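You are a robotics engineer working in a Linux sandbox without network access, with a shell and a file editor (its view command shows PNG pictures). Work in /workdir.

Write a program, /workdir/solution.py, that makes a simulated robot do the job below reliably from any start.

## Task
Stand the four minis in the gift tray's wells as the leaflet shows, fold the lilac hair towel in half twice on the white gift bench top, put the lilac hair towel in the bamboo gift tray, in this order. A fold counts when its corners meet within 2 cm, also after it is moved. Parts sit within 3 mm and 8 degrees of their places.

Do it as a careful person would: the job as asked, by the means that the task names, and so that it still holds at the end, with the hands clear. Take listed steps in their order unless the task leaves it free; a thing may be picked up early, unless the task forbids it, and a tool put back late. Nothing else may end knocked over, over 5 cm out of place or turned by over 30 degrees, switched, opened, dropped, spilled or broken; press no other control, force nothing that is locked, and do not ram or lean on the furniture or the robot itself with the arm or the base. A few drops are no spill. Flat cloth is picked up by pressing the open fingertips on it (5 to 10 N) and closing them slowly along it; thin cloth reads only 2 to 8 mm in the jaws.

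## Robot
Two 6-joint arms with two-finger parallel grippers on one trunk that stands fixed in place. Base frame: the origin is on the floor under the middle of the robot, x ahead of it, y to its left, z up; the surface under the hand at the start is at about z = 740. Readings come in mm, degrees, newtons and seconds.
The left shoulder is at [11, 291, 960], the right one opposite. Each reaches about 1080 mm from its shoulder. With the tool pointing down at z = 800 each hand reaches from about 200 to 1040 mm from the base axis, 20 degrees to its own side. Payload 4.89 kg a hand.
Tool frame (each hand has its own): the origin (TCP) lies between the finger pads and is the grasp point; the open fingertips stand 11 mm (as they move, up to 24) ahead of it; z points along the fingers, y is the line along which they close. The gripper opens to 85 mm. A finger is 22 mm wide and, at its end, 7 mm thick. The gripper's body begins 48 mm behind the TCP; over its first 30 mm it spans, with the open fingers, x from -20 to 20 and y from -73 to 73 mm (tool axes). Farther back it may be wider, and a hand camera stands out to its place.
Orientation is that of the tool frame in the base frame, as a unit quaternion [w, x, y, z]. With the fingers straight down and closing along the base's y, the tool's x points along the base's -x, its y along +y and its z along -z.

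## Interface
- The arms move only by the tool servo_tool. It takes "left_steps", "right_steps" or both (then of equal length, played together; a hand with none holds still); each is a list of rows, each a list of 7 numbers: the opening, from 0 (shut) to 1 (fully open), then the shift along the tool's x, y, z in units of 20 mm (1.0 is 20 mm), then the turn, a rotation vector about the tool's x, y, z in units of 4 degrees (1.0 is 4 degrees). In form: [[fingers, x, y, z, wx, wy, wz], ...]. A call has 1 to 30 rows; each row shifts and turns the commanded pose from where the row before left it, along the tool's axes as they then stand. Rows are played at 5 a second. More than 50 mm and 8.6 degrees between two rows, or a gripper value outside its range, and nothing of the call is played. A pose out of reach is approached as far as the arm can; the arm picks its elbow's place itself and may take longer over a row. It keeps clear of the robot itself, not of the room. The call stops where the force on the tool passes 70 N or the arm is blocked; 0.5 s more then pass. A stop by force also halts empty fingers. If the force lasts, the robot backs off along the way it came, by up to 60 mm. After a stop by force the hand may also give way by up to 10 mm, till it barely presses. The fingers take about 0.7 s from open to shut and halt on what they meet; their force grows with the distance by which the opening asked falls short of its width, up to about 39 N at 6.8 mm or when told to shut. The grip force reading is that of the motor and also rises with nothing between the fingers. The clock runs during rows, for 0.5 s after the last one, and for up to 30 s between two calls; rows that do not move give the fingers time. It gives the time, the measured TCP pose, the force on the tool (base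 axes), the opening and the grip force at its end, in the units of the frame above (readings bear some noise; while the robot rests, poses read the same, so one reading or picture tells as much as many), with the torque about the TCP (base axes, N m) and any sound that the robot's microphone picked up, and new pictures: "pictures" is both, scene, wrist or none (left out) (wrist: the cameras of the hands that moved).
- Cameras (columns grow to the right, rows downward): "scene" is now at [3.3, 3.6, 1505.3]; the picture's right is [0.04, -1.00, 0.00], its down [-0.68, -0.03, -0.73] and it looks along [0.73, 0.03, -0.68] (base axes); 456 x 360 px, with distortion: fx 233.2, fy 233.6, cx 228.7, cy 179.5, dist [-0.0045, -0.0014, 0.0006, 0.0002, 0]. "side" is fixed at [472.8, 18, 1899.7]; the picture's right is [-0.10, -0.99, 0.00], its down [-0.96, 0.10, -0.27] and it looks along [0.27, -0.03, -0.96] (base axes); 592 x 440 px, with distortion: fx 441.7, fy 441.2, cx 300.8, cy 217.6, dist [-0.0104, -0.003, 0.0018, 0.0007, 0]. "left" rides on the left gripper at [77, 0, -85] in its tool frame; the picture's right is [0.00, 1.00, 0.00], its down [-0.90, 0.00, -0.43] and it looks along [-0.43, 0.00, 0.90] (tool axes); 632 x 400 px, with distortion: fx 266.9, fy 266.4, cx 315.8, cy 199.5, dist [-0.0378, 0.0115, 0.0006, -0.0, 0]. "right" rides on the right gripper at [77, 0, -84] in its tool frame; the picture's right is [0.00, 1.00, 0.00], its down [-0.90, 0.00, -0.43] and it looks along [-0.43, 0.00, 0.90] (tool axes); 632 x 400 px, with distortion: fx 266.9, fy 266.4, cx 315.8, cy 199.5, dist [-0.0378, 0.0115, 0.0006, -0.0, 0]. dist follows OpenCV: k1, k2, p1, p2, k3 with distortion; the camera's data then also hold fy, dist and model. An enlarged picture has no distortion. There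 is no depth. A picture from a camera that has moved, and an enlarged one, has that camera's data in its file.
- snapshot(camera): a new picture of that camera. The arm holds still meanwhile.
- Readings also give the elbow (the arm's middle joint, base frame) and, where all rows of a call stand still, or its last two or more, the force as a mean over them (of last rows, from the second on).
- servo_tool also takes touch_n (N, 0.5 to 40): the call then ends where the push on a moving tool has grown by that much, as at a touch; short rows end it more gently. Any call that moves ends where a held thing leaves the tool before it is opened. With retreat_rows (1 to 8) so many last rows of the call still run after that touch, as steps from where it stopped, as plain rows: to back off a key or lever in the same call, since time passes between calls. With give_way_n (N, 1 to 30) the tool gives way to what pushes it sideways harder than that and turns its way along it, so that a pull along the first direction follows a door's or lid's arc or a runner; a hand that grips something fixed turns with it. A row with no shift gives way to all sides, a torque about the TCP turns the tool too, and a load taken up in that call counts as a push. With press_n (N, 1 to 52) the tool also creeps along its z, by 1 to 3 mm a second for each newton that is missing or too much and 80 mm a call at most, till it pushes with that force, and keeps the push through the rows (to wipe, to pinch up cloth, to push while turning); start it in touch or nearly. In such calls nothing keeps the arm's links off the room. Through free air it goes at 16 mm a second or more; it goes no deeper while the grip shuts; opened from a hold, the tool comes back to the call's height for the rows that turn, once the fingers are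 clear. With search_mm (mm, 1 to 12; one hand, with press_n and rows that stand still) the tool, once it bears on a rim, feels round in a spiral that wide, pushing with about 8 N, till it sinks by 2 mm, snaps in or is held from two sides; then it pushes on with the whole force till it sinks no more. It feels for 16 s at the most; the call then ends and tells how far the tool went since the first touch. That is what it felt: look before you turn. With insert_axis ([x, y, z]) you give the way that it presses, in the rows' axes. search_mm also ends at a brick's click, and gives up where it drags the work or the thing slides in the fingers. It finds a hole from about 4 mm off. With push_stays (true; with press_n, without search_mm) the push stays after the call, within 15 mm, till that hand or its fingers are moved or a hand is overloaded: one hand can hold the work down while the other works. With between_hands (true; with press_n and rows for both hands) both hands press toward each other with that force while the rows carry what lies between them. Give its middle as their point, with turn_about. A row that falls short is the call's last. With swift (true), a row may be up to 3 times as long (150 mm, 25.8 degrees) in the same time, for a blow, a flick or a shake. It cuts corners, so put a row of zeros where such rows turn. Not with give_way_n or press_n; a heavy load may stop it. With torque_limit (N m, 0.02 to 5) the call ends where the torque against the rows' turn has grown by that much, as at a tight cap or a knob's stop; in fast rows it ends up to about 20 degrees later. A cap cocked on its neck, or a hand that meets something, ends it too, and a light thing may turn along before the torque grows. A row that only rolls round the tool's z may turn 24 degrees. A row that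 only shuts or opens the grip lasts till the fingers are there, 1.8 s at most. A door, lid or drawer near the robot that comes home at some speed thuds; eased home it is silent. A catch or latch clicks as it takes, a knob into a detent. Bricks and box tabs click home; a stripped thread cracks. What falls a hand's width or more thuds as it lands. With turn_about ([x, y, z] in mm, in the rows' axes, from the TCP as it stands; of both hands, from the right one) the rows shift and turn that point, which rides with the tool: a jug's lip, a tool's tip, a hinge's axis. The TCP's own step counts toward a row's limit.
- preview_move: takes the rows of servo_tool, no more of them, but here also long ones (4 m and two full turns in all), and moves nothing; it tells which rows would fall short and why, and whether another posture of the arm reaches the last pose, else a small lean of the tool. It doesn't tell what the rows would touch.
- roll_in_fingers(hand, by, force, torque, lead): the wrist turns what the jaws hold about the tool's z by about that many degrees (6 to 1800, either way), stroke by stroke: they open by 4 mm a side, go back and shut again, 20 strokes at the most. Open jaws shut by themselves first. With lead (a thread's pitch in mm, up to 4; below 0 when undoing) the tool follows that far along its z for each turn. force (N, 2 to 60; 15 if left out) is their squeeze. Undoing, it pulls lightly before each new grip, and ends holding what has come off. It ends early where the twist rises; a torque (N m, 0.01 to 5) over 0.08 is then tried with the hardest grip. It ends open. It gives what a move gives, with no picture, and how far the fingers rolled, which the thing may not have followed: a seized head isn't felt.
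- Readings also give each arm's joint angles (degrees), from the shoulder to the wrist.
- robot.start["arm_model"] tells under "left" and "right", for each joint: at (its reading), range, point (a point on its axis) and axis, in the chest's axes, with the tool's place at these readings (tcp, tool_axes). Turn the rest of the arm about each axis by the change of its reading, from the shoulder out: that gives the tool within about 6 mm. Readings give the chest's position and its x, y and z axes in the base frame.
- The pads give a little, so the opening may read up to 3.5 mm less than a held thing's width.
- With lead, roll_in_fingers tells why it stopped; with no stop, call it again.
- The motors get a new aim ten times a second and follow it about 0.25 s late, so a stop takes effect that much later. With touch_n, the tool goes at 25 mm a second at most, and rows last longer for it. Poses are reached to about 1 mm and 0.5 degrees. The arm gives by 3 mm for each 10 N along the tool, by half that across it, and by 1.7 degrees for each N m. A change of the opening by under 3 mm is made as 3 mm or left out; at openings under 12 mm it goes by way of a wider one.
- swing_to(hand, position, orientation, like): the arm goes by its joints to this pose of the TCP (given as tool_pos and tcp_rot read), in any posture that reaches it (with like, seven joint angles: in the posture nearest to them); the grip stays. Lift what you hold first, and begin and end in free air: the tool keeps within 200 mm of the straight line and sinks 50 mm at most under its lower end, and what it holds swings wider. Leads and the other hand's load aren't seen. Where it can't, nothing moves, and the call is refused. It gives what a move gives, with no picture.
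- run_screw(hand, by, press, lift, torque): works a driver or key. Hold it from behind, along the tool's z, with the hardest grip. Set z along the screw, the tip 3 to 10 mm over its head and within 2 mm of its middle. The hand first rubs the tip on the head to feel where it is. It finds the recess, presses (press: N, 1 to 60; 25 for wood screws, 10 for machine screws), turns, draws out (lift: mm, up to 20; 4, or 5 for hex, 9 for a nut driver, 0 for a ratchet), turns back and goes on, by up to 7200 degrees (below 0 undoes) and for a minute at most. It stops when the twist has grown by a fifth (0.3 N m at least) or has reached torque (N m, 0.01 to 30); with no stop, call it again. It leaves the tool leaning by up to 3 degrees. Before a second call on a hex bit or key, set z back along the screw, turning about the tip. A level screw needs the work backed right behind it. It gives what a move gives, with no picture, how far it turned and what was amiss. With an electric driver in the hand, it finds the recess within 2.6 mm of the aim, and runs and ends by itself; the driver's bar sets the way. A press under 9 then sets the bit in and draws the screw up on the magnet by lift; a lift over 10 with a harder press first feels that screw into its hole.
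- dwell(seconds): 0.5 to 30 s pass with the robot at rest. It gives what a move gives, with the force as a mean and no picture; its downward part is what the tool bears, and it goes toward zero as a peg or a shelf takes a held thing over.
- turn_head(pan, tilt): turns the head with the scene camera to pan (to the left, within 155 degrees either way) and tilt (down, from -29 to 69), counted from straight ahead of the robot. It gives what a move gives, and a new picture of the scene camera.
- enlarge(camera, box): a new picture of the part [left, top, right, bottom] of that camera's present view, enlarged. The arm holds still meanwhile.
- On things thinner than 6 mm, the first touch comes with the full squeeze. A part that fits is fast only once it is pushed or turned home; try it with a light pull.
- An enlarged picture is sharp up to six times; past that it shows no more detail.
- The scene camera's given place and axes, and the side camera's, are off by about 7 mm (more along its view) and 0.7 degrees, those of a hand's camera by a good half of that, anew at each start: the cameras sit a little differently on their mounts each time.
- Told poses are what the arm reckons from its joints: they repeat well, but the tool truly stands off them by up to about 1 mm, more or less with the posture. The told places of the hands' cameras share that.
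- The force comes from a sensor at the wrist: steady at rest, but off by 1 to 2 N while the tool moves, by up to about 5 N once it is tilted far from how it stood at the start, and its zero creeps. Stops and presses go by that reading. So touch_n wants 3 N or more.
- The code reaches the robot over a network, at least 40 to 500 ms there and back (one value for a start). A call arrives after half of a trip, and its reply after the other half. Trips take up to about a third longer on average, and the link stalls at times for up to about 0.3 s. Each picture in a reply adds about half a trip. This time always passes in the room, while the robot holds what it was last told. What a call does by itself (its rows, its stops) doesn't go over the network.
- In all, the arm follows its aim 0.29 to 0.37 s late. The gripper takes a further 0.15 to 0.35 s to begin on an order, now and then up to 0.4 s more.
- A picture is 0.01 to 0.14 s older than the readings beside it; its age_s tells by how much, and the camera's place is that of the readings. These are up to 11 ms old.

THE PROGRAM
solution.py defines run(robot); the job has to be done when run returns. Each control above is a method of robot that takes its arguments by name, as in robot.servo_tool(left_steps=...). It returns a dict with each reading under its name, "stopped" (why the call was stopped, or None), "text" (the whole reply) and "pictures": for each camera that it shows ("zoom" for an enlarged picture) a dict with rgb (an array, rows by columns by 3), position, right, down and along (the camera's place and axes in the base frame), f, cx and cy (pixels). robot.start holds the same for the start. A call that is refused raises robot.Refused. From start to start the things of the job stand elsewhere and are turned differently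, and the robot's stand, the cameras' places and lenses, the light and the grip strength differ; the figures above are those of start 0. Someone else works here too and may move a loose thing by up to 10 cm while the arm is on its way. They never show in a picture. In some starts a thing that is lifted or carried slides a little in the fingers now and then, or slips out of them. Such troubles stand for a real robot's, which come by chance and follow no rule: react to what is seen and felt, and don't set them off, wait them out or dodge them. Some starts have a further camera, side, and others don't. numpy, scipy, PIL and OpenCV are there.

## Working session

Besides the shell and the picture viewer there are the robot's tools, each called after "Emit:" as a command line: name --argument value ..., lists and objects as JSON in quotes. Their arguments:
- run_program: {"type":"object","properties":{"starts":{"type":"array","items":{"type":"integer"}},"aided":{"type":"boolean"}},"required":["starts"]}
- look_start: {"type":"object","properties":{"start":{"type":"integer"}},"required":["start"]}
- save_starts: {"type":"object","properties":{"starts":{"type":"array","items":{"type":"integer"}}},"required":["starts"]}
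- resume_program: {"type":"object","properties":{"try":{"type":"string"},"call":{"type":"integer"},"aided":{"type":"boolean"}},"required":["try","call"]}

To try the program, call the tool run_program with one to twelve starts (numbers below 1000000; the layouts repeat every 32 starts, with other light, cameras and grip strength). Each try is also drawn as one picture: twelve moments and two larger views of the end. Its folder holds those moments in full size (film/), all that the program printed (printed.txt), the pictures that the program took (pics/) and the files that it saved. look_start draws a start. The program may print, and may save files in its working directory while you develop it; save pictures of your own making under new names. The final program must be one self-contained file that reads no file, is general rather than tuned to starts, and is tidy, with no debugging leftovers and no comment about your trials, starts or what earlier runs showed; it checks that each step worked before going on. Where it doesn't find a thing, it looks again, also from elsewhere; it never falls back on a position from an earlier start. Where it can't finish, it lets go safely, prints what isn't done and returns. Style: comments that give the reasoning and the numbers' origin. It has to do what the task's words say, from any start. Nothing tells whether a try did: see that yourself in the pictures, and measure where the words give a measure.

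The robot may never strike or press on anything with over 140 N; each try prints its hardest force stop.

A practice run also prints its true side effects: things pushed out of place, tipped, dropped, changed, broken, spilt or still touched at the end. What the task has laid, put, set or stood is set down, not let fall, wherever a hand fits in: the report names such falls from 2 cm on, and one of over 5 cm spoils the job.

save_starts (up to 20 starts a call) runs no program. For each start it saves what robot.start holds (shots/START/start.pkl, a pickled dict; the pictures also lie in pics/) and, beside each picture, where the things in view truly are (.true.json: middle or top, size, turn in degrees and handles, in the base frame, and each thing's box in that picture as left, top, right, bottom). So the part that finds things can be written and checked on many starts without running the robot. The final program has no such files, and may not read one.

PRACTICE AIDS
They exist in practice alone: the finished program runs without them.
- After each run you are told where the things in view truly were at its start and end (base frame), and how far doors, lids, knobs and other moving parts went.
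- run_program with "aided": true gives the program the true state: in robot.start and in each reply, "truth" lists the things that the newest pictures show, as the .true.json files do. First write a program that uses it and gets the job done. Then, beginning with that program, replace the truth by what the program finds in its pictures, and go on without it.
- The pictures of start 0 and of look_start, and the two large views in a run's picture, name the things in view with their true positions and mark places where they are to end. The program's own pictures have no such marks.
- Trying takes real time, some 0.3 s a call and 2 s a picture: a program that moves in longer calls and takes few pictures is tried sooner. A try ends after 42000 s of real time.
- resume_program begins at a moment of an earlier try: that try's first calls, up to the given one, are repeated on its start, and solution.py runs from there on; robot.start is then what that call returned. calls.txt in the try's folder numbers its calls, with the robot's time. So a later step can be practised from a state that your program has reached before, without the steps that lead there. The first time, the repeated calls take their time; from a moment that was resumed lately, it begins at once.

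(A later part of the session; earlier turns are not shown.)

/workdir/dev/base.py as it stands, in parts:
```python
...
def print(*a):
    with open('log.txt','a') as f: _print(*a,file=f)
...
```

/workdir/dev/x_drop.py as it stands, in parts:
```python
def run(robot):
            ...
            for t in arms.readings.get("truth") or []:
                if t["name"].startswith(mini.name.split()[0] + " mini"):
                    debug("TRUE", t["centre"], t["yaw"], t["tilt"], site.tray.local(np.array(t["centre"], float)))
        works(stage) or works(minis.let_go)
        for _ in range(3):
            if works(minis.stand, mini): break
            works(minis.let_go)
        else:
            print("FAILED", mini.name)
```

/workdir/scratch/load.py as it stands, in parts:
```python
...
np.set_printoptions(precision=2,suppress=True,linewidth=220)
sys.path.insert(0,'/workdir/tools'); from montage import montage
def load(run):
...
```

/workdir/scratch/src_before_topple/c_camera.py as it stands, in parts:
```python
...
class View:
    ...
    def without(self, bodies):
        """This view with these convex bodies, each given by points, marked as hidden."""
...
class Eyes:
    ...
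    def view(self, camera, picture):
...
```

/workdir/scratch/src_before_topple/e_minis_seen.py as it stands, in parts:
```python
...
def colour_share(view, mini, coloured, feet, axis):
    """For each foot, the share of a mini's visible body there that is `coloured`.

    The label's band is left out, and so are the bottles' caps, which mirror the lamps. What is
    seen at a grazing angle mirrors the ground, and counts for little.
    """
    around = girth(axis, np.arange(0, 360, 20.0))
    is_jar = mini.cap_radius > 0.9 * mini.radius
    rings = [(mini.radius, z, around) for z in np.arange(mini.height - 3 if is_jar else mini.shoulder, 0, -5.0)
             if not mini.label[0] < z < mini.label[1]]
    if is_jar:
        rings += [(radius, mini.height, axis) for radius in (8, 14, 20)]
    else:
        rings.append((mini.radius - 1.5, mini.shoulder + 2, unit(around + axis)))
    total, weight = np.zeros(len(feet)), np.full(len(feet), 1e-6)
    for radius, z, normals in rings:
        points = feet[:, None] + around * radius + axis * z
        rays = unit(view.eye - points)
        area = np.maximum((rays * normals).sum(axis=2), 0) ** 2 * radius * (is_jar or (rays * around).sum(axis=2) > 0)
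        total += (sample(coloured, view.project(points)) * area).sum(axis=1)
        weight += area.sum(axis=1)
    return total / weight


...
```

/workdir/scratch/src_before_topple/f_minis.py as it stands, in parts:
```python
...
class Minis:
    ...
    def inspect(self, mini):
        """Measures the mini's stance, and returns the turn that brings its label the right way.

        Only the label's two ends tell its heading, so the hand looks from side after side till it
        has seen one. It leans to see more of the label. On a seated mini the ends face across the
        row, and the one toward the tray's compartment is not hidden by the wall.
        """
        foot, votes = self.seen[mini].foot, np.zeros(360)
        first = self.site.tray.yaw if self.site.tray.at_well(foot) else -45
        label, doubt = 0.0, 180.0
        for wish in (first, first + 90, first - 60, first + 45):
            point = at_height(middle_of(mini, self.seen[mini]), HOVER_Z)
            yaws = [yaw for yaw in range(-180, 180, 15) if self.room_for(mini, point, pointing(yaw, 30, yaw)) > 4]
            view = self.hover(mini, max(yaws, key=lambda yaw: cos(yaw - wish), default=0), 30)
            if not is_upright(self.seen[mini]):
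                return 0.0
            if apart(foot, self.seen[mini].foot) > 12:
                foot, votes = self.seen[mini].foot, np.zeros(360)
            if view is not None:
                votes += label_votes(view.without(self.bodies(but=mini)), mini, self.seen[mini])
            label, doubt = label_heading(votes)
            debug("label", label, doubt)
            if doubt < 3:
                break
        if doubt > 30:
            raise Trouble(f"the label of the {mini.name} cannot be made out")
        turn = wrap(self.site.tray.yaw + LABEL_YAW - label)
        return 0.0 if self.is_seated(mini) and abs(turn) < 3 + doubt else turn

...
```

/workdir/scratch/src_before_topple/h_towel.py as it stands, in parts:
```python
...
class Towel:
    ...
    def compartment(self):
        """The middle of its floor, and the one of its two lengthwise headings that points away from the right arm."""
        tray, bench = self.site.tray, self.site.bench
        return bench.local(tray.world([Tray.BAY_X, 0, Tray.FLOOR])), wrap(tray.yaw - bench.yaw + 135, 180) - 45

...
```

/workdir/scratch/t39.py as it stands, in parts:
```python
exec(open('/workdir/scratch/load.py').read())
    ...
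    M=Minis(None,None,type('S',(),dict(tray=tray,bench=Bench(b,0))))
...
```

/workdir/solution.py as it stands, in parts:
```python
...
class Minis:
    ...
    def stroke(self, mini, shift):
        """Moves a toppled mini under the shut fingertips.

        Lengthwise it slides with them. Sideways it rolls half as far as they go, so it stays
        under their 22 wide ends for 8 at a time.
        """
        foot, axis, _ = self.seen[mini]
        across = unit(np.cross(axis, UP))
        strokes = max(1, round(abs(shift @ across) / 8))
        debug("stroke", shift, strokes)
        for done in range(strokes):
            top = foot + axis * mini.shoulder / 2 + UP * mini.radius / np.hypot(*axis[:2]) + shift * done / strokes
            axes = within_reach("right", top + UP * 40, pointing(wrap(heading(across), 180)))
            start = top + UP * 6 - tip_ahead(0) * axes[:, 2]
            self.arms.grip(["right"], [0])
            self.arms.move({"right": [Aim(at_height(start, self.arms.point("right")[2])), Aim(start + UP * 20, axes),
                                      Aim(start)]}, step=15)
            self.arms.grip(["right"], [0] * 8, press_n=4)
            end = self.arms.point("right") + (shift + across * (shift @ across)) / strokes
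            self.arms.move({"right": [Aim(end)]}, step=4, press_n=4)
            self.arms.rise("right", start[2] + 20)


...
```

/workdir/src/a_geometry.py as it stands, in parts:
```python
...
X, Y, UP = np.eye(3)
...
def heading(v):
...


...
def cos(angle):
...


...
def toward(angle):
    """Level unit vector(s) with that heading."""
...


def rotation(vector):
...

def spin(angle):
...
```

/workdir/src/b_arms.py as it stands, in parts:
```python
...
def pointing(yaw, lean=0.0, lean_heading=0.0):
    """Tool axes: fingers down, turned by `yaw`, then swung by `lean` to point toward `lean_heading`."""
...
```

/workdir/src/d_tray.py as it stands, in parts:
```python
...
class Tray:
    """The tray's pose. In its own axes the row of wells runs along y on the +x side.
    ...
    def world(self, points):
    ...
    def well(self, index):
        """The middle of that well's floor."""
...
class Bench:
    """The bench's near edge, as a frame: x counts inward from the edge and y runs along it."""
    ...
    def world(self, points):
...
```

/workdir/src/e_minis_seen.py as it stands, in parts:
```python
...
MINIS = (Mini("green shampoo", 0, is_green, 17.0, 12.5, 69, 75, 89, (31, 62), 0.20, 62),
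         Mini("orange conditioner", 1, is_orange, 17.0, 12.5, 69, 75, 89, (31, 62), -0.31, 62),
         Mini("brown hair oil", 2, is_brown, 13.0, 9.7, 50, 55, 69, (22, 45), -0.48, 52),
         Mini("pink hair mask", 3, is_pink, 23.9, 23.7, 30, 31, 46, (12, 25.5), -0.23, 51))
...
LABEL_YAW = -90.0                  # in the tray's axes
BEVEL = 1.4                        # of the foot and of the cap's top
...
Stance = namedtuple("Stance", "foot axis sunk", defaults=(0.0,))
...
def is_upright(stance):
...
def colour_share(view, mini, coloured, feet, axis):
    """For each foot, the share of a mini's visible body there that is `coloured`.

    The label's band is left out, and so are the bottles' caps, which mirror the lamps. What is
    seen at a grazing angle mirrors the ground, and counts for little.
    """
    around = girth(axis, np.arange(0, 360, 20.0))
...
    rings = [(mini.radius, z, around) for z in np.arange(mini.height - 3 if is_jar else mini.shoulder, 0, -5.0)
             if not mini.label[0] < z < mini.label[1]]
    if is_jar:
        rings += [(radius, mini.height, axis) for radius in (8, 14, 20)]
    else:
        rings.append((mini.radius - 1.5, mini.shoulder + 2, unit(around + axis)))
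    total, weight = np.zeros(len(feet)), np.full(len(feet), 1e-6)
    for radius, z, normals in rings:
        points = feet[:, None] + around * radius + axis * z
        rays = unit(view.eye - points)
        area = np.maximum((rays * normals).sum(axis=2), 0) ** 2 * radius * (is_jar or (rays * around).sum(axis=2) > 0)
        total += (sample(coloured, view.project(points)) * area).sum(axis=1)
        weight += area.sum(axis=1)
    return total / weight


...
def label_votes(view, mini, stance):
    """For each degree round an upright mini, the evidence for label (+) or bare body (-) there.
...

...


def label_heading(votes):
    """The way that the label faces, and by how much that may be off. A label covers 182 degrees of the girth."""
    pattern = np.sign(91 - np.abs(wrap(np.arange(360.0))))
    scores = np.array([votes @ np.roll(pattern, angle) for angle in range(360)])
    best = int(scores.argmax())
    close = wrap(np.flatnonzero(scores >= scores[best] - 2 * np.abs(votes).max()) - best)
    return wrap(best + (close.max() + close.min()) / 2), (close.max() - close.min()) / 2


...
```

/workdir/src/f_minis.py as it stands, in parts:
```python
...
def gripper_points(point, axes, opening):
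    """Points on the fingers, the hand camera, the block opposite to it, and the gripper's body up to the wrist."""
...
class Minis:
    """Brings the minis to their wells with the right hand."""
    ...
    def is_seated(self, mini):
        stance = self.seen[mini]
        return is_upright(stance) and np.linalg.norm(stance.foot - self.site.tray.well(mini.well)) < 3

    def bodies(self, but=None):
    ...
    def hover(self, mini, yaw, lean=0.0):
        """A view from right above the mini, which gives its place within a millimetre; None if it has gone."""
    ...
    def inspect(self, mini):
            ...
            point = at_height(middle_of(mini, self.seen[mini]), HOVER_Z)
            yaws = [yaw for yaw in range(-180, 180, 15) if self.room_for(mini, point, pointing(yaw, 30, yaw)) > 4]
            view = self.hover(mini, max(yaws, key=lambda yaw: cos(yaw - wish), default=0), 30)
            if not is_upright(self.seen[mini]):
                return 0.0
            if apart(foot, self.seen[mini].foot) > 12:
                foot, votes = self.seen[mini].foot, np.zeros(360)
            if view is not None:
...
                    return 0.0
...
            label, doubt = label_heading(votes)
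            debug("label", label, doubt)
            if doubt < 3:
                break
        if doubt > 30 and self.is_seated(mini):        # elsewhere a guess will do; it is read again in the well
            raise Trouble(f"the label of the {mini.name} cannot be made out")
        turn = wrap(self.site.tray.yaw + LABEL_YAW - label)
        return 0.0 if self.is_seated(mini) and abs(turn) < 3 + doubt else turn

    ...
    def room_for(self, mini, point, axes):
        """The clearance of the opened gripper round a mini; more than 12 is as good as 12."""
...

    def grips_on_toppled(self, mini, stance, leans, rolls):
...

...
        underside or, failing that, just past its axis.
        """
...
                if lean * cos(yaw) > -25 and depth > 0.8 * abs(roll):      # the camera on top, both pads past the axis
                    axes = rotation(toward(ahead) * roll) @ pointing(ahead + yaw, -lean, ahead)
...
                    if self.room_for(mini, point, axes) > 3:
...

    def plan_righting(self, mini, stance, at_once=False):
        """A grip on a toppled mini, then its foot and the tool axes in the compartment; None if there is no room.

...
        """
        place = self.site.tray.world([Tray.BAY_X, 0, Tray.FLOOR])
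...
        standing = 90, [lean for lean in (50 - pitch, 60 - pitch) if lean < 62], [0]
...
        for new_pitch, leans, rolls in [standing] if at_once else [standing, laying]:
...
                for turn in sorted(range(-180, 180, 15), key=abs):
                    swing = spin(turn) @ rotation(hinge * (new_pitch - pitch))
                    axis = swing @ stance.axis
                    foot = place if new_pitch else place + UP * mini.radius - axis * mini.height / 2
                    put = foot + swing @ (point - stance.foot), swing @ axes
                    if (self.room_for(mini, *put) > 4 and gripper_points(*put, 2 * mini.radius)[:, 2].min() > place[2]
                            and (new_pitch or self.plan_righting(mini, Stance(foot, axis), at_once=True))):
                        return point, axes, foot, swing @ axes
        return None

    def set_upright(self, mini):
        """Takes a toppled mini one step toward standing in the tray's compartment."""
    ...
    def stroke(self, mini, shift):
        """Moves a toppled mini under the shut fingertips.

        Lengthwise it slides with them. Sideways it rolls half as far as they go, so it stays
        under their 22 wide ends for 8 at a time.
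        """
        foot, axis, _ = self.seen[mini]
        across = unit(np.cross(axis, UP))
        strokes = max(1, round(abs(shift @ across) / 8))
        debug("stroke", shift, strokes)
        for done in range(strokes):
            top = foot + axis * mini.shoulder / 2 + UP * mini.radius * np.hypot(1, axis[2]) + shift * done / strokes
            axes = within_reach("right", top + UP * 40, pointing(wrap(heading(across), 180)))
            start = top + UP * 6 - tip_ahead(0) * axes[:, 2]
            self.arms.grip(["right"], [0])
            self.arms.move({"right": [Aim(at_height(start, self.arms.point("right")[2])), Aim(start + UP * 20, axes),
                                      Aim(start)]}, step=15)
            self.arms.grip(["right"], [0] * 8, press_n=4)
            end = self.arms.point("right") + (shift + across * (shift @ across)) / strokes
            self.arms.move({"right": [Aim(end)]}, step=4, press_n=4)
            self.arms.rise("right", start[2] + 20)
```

```bash
cd /workdir && python3 - <<'E'
import sys; sys.path.insert(0,'/workdir/tools'); from sub import sub
sub('e_minis_seen.py','''def label_heading(votes):''','''def is_upside_down(view, mini, stance):
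    """The jar has much the same outline either way up, but on its lid it shows its label higher up."""
    votes = label_votes(view, mini._replace(label=mini.height - np.flip(mini.label)), stance)
    return mini is JAR and votes.clip(0).sum() > 15      # degrees of the girth


def label_heading(votes):''')
sub('e_minis_seen.py','''LABEL_YAW = -90.0 ''','''JAR = MINIS[-1]
LABEL_YAW = -90.0 ''')
sub('e_minis_seen.py','''    is_jar = mini.cap_radius > 0.9 * mini.radius
''','''    is_jar = mini is JAR
''')
sub('f_minis.py','''                votes += label_votes(view.without(self.bodies(but=mini)), mini, self.seen[mini])
''','''                view = view.without(self.bodies(but=mini))
                if is_upside_down(view, mini, self.seen[mini]):
                    self.seen[mini] = Stance(self.seen[mini].foot + UP * mini.height, -UP)
                    return 0.0
                votes += label_votes(view, mini, self.seen[mini])
''')
s=open('/workdir/src/f_minis.py').read()
a=s.index('    def grips_on_toppled('); b=s.index('        stance = self.seen[mini]\n        plan = self.plan_righting')
s=s[:a]+'''    def grips_on_toppled(self, mini, stance, leans, rolls):
        """Tool poses that have room round a toppled mini, each with the hinge about which its cap would rise.

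        They lean toward its foot and roll about its length. The fingertips reach to 3 above its
        underside or, failing that, just past its axis.
        """
        headings = range(-180, 180, 30) if stance.axis[2] < -0.99 else [heading(stance.axis)]
        depths = (min(mini.radius, mini.height / 2) - 3, 7)
        for depth, roll, lean, along, ahead in product(depths, rolls, leans, (0.5, 0.25, 0.65), headings):
            for yaw in (0, 180):
                if lean * cos(yaw) > -25 and depth > 0.8 * abs(roll):      # the camera on top, both pads past the axis
                    axes = rotation(toward(ahead) * roll) @ pointing(ahead + yaw, -lean, ahead)
                    rise = -depth - gripper_points(0, axes, 2 * mini.radius + 14)[:, 2].min()
                    point = stance.foot + stance.axis * along * mini.height + axes[:, 2] * rise / axes[2, 2]
                    if self.room_for(mini, point, axes) > 3:
                        yield point, axes, toward(ahead - 90)

    def plan_righting(self, mini, stance, at_once=False):
        """A grip on a toppled mini, then its foot and the tool axes in the compartment; None if there is no room.

        The hand sets it down leaning by 40 at most, or the camera would meet the tray. Where it cannot be
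        taken with the rest of the turn, it is first laid in the compartment, turned so that it then can.
        """
        place = self.site.tray.world([Tray.BAY_X, 0, Tray.FLOOR])
        pitch = heading([np.hypot(*stance.axis[:2]), stance.axis[2]])
        standing = 90, [lean for lean in (50 - pitch, 60 - pitch) if lean < 62], [0]
        laying = 0, (50, 60) if pitch < -80 else (0, 20, -20, 35, -35), (0, 12, -12)
        for new_pitch, leans, rolls in [standing] if at_once else [standing, laying]:
            for point, axes, hinge in self.grips_on_toppled(mini, stance, leans, rolls):
                for turn in sorted(range(-180, 180, 15), key=abs):
                    swing = spin(turn) @ rotation(hinge * (new_pitch - pitch))
                    axis = swing @ stance.axis
                    foot = place if new_pitch else place + UP * mini.radius - axis * mini.height / 2
                    put = foot + swing @ (point - stance.foot), swing @ axes
                    if (self.room_for(mini, *put) > 4 and gripper_points(*put, 2 * mini.radius)[:, 2].min() > place[2]
                            and (new_pitch or self.plan_righting(mini, Stance(foot, axis), at_once=True))):
                        return point, axes, foot, swing @ axes
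        return None

    def set_upright(self, mini):
        """Takes a toppled mini one step toward standing in the tray's compartment."""
        may_roll = self.seen[mini].axis[2] > -0.99
        if may_roll and (self.hover(mini, 0) is None or is_upright(self.seen[mini])):
            return
'''+s[b:]
open('/workdir/src/f_minis.py','w').write(s)
sub('f_minis.py','''mini.radius / np.hypot(*axis[:2]) + shift''','''mini.radius * np.hypot(1, axis[2]) + shift''')
E
cat >> scratch/t39.py <<'E'
tray=Tray(802,-175,-89); M=Minis(None,None,type('S',(),dict(tray=tray,bench=Bench(600,0))))
for o in MINIS[:3]: M.seen[o]=Stance(tray.well(o.well),UP)
for f in ([736,-391,786.],[736,-345,786.],[760,-200,792.],tray.well(3)+UP*46):
    st=M.seen[JAR]=Stance(np.array(f),-UP); p=M.plan_righting(JAR,st); print(p and (p[0],p[1][:,2],p[2],p[3][:,2]))
E
python3 scratch/t39.py; python3 - <<'E'
s=open('/workdir/dev/x_drop.py').read()
s=s.replace('''print("FAILED", mini.name)''','''print("FAILED", mini.name); minis.seen.pop(mini, None)''')
open('/workdir/dev/x_drop.py','w').write(s)
E
python3 tools/build.py dev dev/x_drop.py
```

```text
(array([ 759.82, -301.56,  795.56]), array([ 0.33, -0.07, -0.94]), array([ 923.84, -341.85,  769.9 ]))
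(array([ 732.76, -320.57,  782.79]), array([-0.12, -0.32, -0.94]), array([ 817.1 , -243.52,  746.  ]))
(array([ 727.02, -394.29,  763.84]), array([ 0.73,  0.27, -0.63]), array([ 801.45, -166.5 ,  769.9 ]), array([-0.13,  0.63, -0.77]))
(array([ 729.86, -352.34,  763.84]), array([ 0.5 ,  0.6 , -0.63]), array([ 801.45, -166.5 ,  769.9 ]), array([-0.13,  0.63, -0.77]))
(array([ 761.64, -190.57,  769.84]), array([-0.13, -0.77, -0.63]), array([ 801.45, -166.5 ,  769.9 ]), array([-0.13,  0.63, -0.77]))
(array([ 702.12, -282.52,  793.59]), array([ 0.66,  0.38, -0.64]), array([ 807.4 , -165.72,  769.9 ]), array([-0.17,  0.62, -0.77]))
1890 lines
```

Emit:
run_program --starts '[5121,5154,5188,5222,5293,5329,5363]' --aided true

```text
start 5121: the program ran to its end; ended at 722 s after 271 calls; force stops 0; side effects: none; picture: runs/033_start5121/film.png
truly, at the start (base frame, mm): bamboo gift tray middle [819.0, -138.0, 756.0], turned -100.0 degrees; green mini shampoo bottle middle [895.0, -450.0, 784.0], turned -22.0 degrees; orange mini conditioner bottle middle [778.0, -382.0, 784.0], turned -43.0 degrees; brown mini hair oil bottle middle [698.0, -345.0, 774.0], turned -51.0 degrees; pink mini hair mask jar middle [945.0, -358.0, 763.0], turned -112.0 degrees; lilac hair towel middle [838.0, 326.0, 743.0], its own corners [[659.0, 135.0, 743.0], [947.0, 87.0, 743.0], [1020.0, 519.0, 743.0], [726.0, 566.0, 745.0]], 99% lying open; white gift bench top top [910.0, 100.0, 740.0], turned -90.0 degrees; bamboo gift tray top [825.0, -107.0, 746.0], turned -100.0 degrees
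truly, at the end (base frame, mm): bamboo gift tray middle [819.0, -138.0, 756.0], turned -100.0 degrees; green mini shampoo bottle middle [893.0, -251.0, 790.0], turned -101.0 degrees; orange mini conditioner bottle middle [834.0, -240.0, 790.0], turned -102.0 degrees; brown mini hair oil bottle middle [777.0, -229.0, 780.0], turned -99.0 degrees; pink mini hair mask jar middle [716.0, -219.0, 769.0], turned -101.0 degrees; lilac hair towel middle [838.0, 326.0, 743.0], its own corners [[659.0, 135.0, 743.0], [947.0, 87.0, 743.0], [1020.0, 519.0, 743.0], [726.0, 566.0, 745.0]], 99% lying open; white gift bench top top [910.0, 100.0, 740.0], turned -90.0 degrees; bamboo gift tray top [825.0, -107.0, 746.0], turned -100.0 degrees; gift set leaflet middle [1090.0, -217.0, 873.0], turned -90.0 degrees
Trouble: stopped in row 7 (right hand): the held thing left the tool; the commanded pose is now the measured one.

start 5154: the program ran to its end; ended at 592 s after 224 calls; force stops 0; side effects: none; picture: runs/033_start5154/film.png
truly, at the start (base frame, mm): bamboo gift tray middle [880.0, -323.0, 756.0], turned -179.0 degrees; green mini shampoo bottle middle [825.0, -618.0, 784.0], turned 72.0 degrees; orange mini conditioner bottle middle [754.0, -571.0, 784.0], turned -126.0 degrees; brown mini hair oil bottle middle [934.0, -571.0, 774.0], turned 179.0 degrees; pink mini hair mask jar middle [860.0, -541.0, 763.0], turned 100.0 degrees; lilac hair towel middle [880.0, 70.0, 743.0], its own corners [[698.0, -118.0, 743.0], [985.0, -171.0, 743.0], [1065.0, 260.0, 743.0], [771.0, 312.0, 745.0]], 99% lying open; white gift bench top top [960.0, -100.0, 740.0], turned -90.0 degrees; bamboo gift tray top [912.0, -322.0, 746.0], turned -179.0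 degrees
truly, at the end (base frame, mm): bamboo gift tray middle [881.0, -323.0, 756.0], turned -179.0 degrees; green mini shampoo bottle middle [785.0, -417.0, 790.0], turned -179.0 degrees; orange mini conditioner bottle middle [783.0, -356.0, 790.0], turned -178.0 degrees; brown mini hair oil bottle middle [783.0, -299.0, 780.0], turned -178.0 degrees; pink mini hair mask jar middle [781.0, -237.0, 769.0], turned 179.0 degrees; lilac hair towel middle [880.0, 70.0, 743.0], its own corners [[698.0, -118.0, 743.0], [985.0, -171.0, 743.0], [1065.0, 260.0, 743.0], [771.0, 312.0, 745.0]], 99% lying open; white gift bench top top [960.0, -100.0, 740.0], turned -90.0 degrees; bamboo gift tray top [912.0, -322.0, 746.0], turned -179.0 degrees; gift set leaflet middle [1135.0, -350.0, 873.0], turned -91.0 degrees

start 5188: the program ran to its end; ended at 585 s after 242 calls; force stops 0; side effects: none; picture: runs/033_start5188/film.png
truly, at the start (base frame, mm): bamboo gift tray middle [802.0, -175.0, 756.0], turned -89.0 degrees; green mini shampoo bottle middle [720.0, -432.0, 784.0], turned 107.0 degrees; orange mini conditioner bottle middle [626.0, -440.0, 784.0], turned 168.0 degrees; brown mini hair oil bottle middle [633.0, -258.0, 774.0], turned 172.0 degrees; pink mini hair mask jar middle [884.0, -466.0, 763.0], turned 173.0 degrees; lilac hair towel middle [859.0, 282.0, 743.0], its own corners [[689.0, 83.0, 743.0], [979.0, 48.0, 743.0], [1032.0, 483.0, 743.0], [735.0, 516.0, 745.0]], 99% lying open; white gift bench top top [910.0, 100.0, 740.0], turned -90.0 degrees; bamboo gift tray top [801.0, -144.0, 746.0], turned -89.0 degrees
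truly, at the end (base frame, mm): bamboo gift tray middle [802.0, -175.0, 756.0], turned -89.0 degrees; green mini shampoo bottle middle [897.0, -271.0, 790.0], turned -89.0 degrees; orange mini conditioner bottle middle [837.0, -272.0, 790.0], turned -89.0 degrees; brown mini hair oil bottle middle [779.0, -274.0, 780.0], turned -87.0 degrees; pink mini hair mask jar middle [717.0, -275.0, 769.0], turned -89.0 degrees; lilac hair towel middle [859.0, 282.0, 743.0], its own corners [[689.0, 83.0, 743.0], [979.0, 48.0, 743.0], [1032.0, 483.0, 743.0], [735.0, 516.0, 745.0]], 99% lying open; white gift bench top top [910.0, 100.0, 740.0], turned -90.0 degrees; bamboo gift tray top [802.0, -144.0, 746.0], turned -89.0 degrees; gift set leaflet middle [1091.0, -212.0, 873.0], turned -93.0 degrees
Trouble: the right hand fell short of [ 805. -156.  806.].
Trouble: the right hand fell short of [ 803. -152.  845.].

start 5222: the program ran to its end; ended at 553 s after 222 calls; force stops 0; side effects: none; picture: runs/033_start5222/film.png
truly, at the start (base frame, mm): bamboo gift tray middle [821.0, -181.0, 756.0], turned -93.0 degrees; green mini shampoo bottle middle [623.0, -282.0, 784.0], turned -3.0 degrees; orange mini conditioner bottle middle [775.0, -387.0, 784.0], turned 29.0 degrees; brown mini hair oil bottle middle [871.0, -417.0, 774.0], turned 125.0 degrees; pink mini hair mask jar middle [678.0, -471.0, 763.0], turned -115.0 degrees; lilac hair towel middle [856.0, 314.0, 743.0], its own corners [[664.0, 136.0, 743.0], [947.0, 67.0, 743.0], [1052.0, 493.0, 743.0], [761.0, 561.0, 745.0]], 99% lying open; white gift bench top top [910.0, 100.0, 740.0], turned -90.0 degrees; bamboo gift tray top [823.0, -150.0, 746.0], turned -93.0 degrees
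truly, at the end (base frame, mm): bamboo gift tray middle [820.0, -181.0, 756.0], turned -93.0 degrees; green mini shampoo bottle middle [908.0, -284.0, 790.0], turned -91.0 degrees; orange mini conditioner bottle middle [846.0, -281.0, 790.0], turned -93.0 degrees; brown mini hair oil bottle middle [788.0, -278.0, 780.0], turned -93.0 degrees; pink mini hair mask jar middle [727.0, -275.0, 769.0], turned -93.0 degrees; lilac hair towel middle [856.0, 314.0, 743.0], its own corners [[664.0, 136.0, 743.0], [947.0, 67.0, 743.0], [1052.0, 493.0, 743.0], [761.0, 561.0, 745.0]], 99% lying open; white gift bench top top [910.0, 100.0, 740.0], turned -90.0 degrees; bamboo gift tray top [822.0, -150.0, 746.0], turned -93.0 degrees; gift set leaflet middle [1092.0, -194.0, 873.0], turned -92.0 degrees

start 5293: the program ran to its end; ended at 444 s after 193 calls; force stops 0; side effects: none; picture: runs/033_start5293/film.png
truly, at the start (base frame, mm): bamboo gift tray middle [771.0, -118.0, 756.0], turned -95.0 degrees; green mini shampoo bottle middle [834.0, -462.0, 784.0], turned -9.0 degrees; orange mini conditioner bottle middle [899.0, -327.0, 784.0], turned 165.0 degrees; brown mini hair oil bottle middle [704.0, -365.0, 774.0], turned 76.0 degrees; pink mini hair mask jar middle [830.0, -370.0, 763.0], turned 115.0 degrees; lilac hair towel middle [890.0, 277.0, 743.0], its own corners [[708.0, 89.0, 743.0], [995.0, 36.0, 743.0], [1075.0, 467.0, 743.0], [781.0, 519.0, 745.0]], 99% lying open; white gift bench top top [910.0, 100.0, 740.0], turned -90.0 degrees; bamboo gift tray top [773.0, -87.0, 746.0], turned -95.0 degrees
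truly, at the end (base frame, mm): bamboo gift tray middle [771.0, -118.0, 756.0], turned -95.0 degrees; green mini shampoo bottle middle [854.0, -224.0, 790.0], turned -97.0 degrees; orange mini conditioner bottle middle [795.0, -218.0, 790.0], turned -93.0 degrees; brown mini hair oil bottle middle [736.0, -213.0, 780.0], turned -97.0 degrees; pink mini hair mask jar middle [674.0, -209.0, 769.0], turned -93.0 degrees; lilac hair towel middle [890.0, 277.0, 743.0], its own corners [[708.0, 89.0, 743.0], [995.0, 36.0, 743.0], [1075.0, 467.0, 743.0], [781.0, 519.0, 745.0]], 99% lying open; white gift bench top top [910.0, 100.0, 740.0], turned -90.0 degrees; bamboo gift tray top [773.0, -87.0, 746.0], turned -95.0 degrees; gift set leaflet middle [1069.0, -243.0, 873.0], turned -81.0 degrees
Trouble: the right hand fell short of [ 821. -232.  809.].
Trouble: the right hand fell short of [744. -84. 848.].
Trouble: the brown hair oil has slid in the fingers.
Trouble: stopped in row 5 (right hand): the held thing left the tool; the commanded pose is now the measured one.
Trouble: stopped in row 14 (right hand): the held thing left the tool; the commanded pose is now the measured one.

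start 5329: the program ran to its end; ended at 654 s after 278 calls; force stops 0; side effects: none; picture: runs/033_start5329/film.png
truly, at the start (base frame, mm): bamboo gift tray middle [838.0, -131.0, 756.0], turned -94.0 degrees; green mini shampoo bottle middle [945.0, -368.0, 784.0], turned -128.0 degrees; orange mini conditioner bottle middle [907.0, -446.0, 784.0], turned 100.0 degrees; brown mini hair oil bottle middle [693.0, -397.0, 774.0], turned -34.0 degrees; pink mini hair mask jar middle [851.0, -336.0, 763.0], turned 172.0 degrees; lilac hair towel middle [818.0, 293.0, 743.0], its own corners [[626.0, 115.0, 743.0], [909.0, 46.0, 743.0], [1014.0, 472.0, 743.0], [723.0, 540.0, 745.0]], 99% lying open; white gift bench top top [910.0, 100.0, 740.0], turned -90.0 degrees; bamboo gift tray top [840.0, -99.0, 746.0], turned -94.0 degrees
truly, at the end (base frame, mm): bamboo gift tray middle [839.0, -87.0, 756.0], turned -93.0 degrees; green mini shampoo bottle middle [927.0, -191.0, 790.0], turned -94.0 degrees; orange mini conditioner bottle middle [867.0, -187.0, 790.0], turned -95.0 degrees; brown mini hair oil bottle middle [808.0, -183.0, 780.0], turned -92.0 degrees; pink mini hair mask jar middle [746.0, -180.0, 769.0], turned -94.0 degrees; lilac hair towel middle [818.0, 293.0, 743.0], its own corners [[626.0, 115.0, 743.0], [910.0, 47.0, 743.0], [1014.0, 472.0, 743.0], [723.0, 540.0, 745.0]], 99% lying open; white gift bench top top [910.0, 100.0, 740.0], turned -90.0 degrees; bamboo gift tray top [841.0, -56.0, 746.0], turned -93.0 degrees; gift set leaflet middle [1106.0, -225.0, 873.0], turned -91.0 degrees
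Trouble: the right hand fell short of [ 955. -248.  809.].
Trouble: the right hand fell short of [ 837. -107.  855.].
Trouble: the right hand fell short of [844. -64. 797.].
Trouble: the right hand fell short of [842. -60. 835.].

start 5363: the program ran to its end; ended at 583 s after 256 calls; force stops 0; side effects: none; picture: runs/033_start5363/film.png
truly, at the start (base frame, mm): bamboo gift tray middle [816.0, -275.0, 756.0], turned -92.0 degrees; green mini shampoo bottle middle [920.0, -478.0, 784.0], turned -94.0 degrees; orange mini conditioner bottle middle [836.0, -491.0, 784.0], turned -64.0 degrees; brown mini hair oil bottle middle [782.0, -591.0, 774.0], turned 155.0 degrees; pink mini hair mask jar middle [691.0, -588.0, 763.0], turned -82.0 degrees; lilac hair towel middle [840.0, 191.0, 743.0], its own corners [[709.0, -35.0, 743.0], [1000.0, -18.0, 743.0], [974.0, 420.0, 743.0], [676.0, 399.0, 745.0]], 99% lying open; white gift bench top top [910.0, -50.0, 740.0], turned -90.0 degrees; bamboo gift tray top [818.0, -244.0, 746.0], turned -92.0 degrees
truly, at the end (base frame, mm): bamboo gift tray middle [823.0, -236.0, 756.0], turned -96.0 degrees; green mini shampoo bottle middle [905.0, -345.0, 790.0], turned -99.0 degrees; orange mini conditioner bottle middle [845.0, -338.0, 790.0], turned -96.0 degrees; brown mini hair oil bottle middle [787.0, -331.0, 780.0], turned -98.0 degrees; pink mini hair mask jar middle [726.0, -325.0, 769.0], turned -97.0 degrees; lilac hair towel middle [840.0, 191.0, 743.0], its own corners [[709.0, -35.0, 743.0], [1000.0, -18.0, 743.0], [974.0, 420.0, 743.0], [676.0, 399.0, 745.0]], 99% lying open; white gift bench top top [910.0, -50.0, 740.0], turned -90.0 degrees; bamboo gift tray top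 [827.0, -205.0, 746.0], turned -96.0 degrees; gift set leaflet middle [1086.0, -325.0, 873.0], turned -88.0 degrees
```

```bash
cd /workdir && ls && ls runs | tail -30 && wc -l src/*.py dev/*.py
```

```text
dev
pics
runs
scratch
shots
solution.py
src
start0
tools
026_start2064
026_start3212
026_start4000
026_start4035
026_start4069
026_start4104
026_start4138
026_start4173
026_start4194
026_start4230
027_start4194
028_start4194
029_start2064
030_start2064
031_start2064
032_start5121
032_start5154
032_start5188
032_start5222
032_start5257
032_start5293
032_start5329
032_start5363
033_start5121
033_start5154
033_start5188
033_start5222
033_start5293
033_start5329
033_start5363
    78 src/a_geometry.py
   186 src/b_arms.py
   229 src/c_camera.py
   256 src/d_tray.py
   234 src/e_minis_seen.py
   411 src/f_minis.py
    89 src/g_towel_seen.py
   314 src/h_towel.py
    28 src/y_run.py
   102 dev/base.py
    21 dev/c1.py
    17 dev/e1.py
    36 dev/e2.py
    58 dev/e3.py
    73 dev/e4.py
    17 dev/e5.py
    86 dev/e6.py
   104 dev/e7.py
   115 dev/e8.py
     4 dev/only_minis.py
     6 dev/only_towel.py
    68 dev/vis0.py
    25 dev/x_cap.py
    33 dev/x_drop.py
    31 dev/z_debug.py
  2621 total
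```

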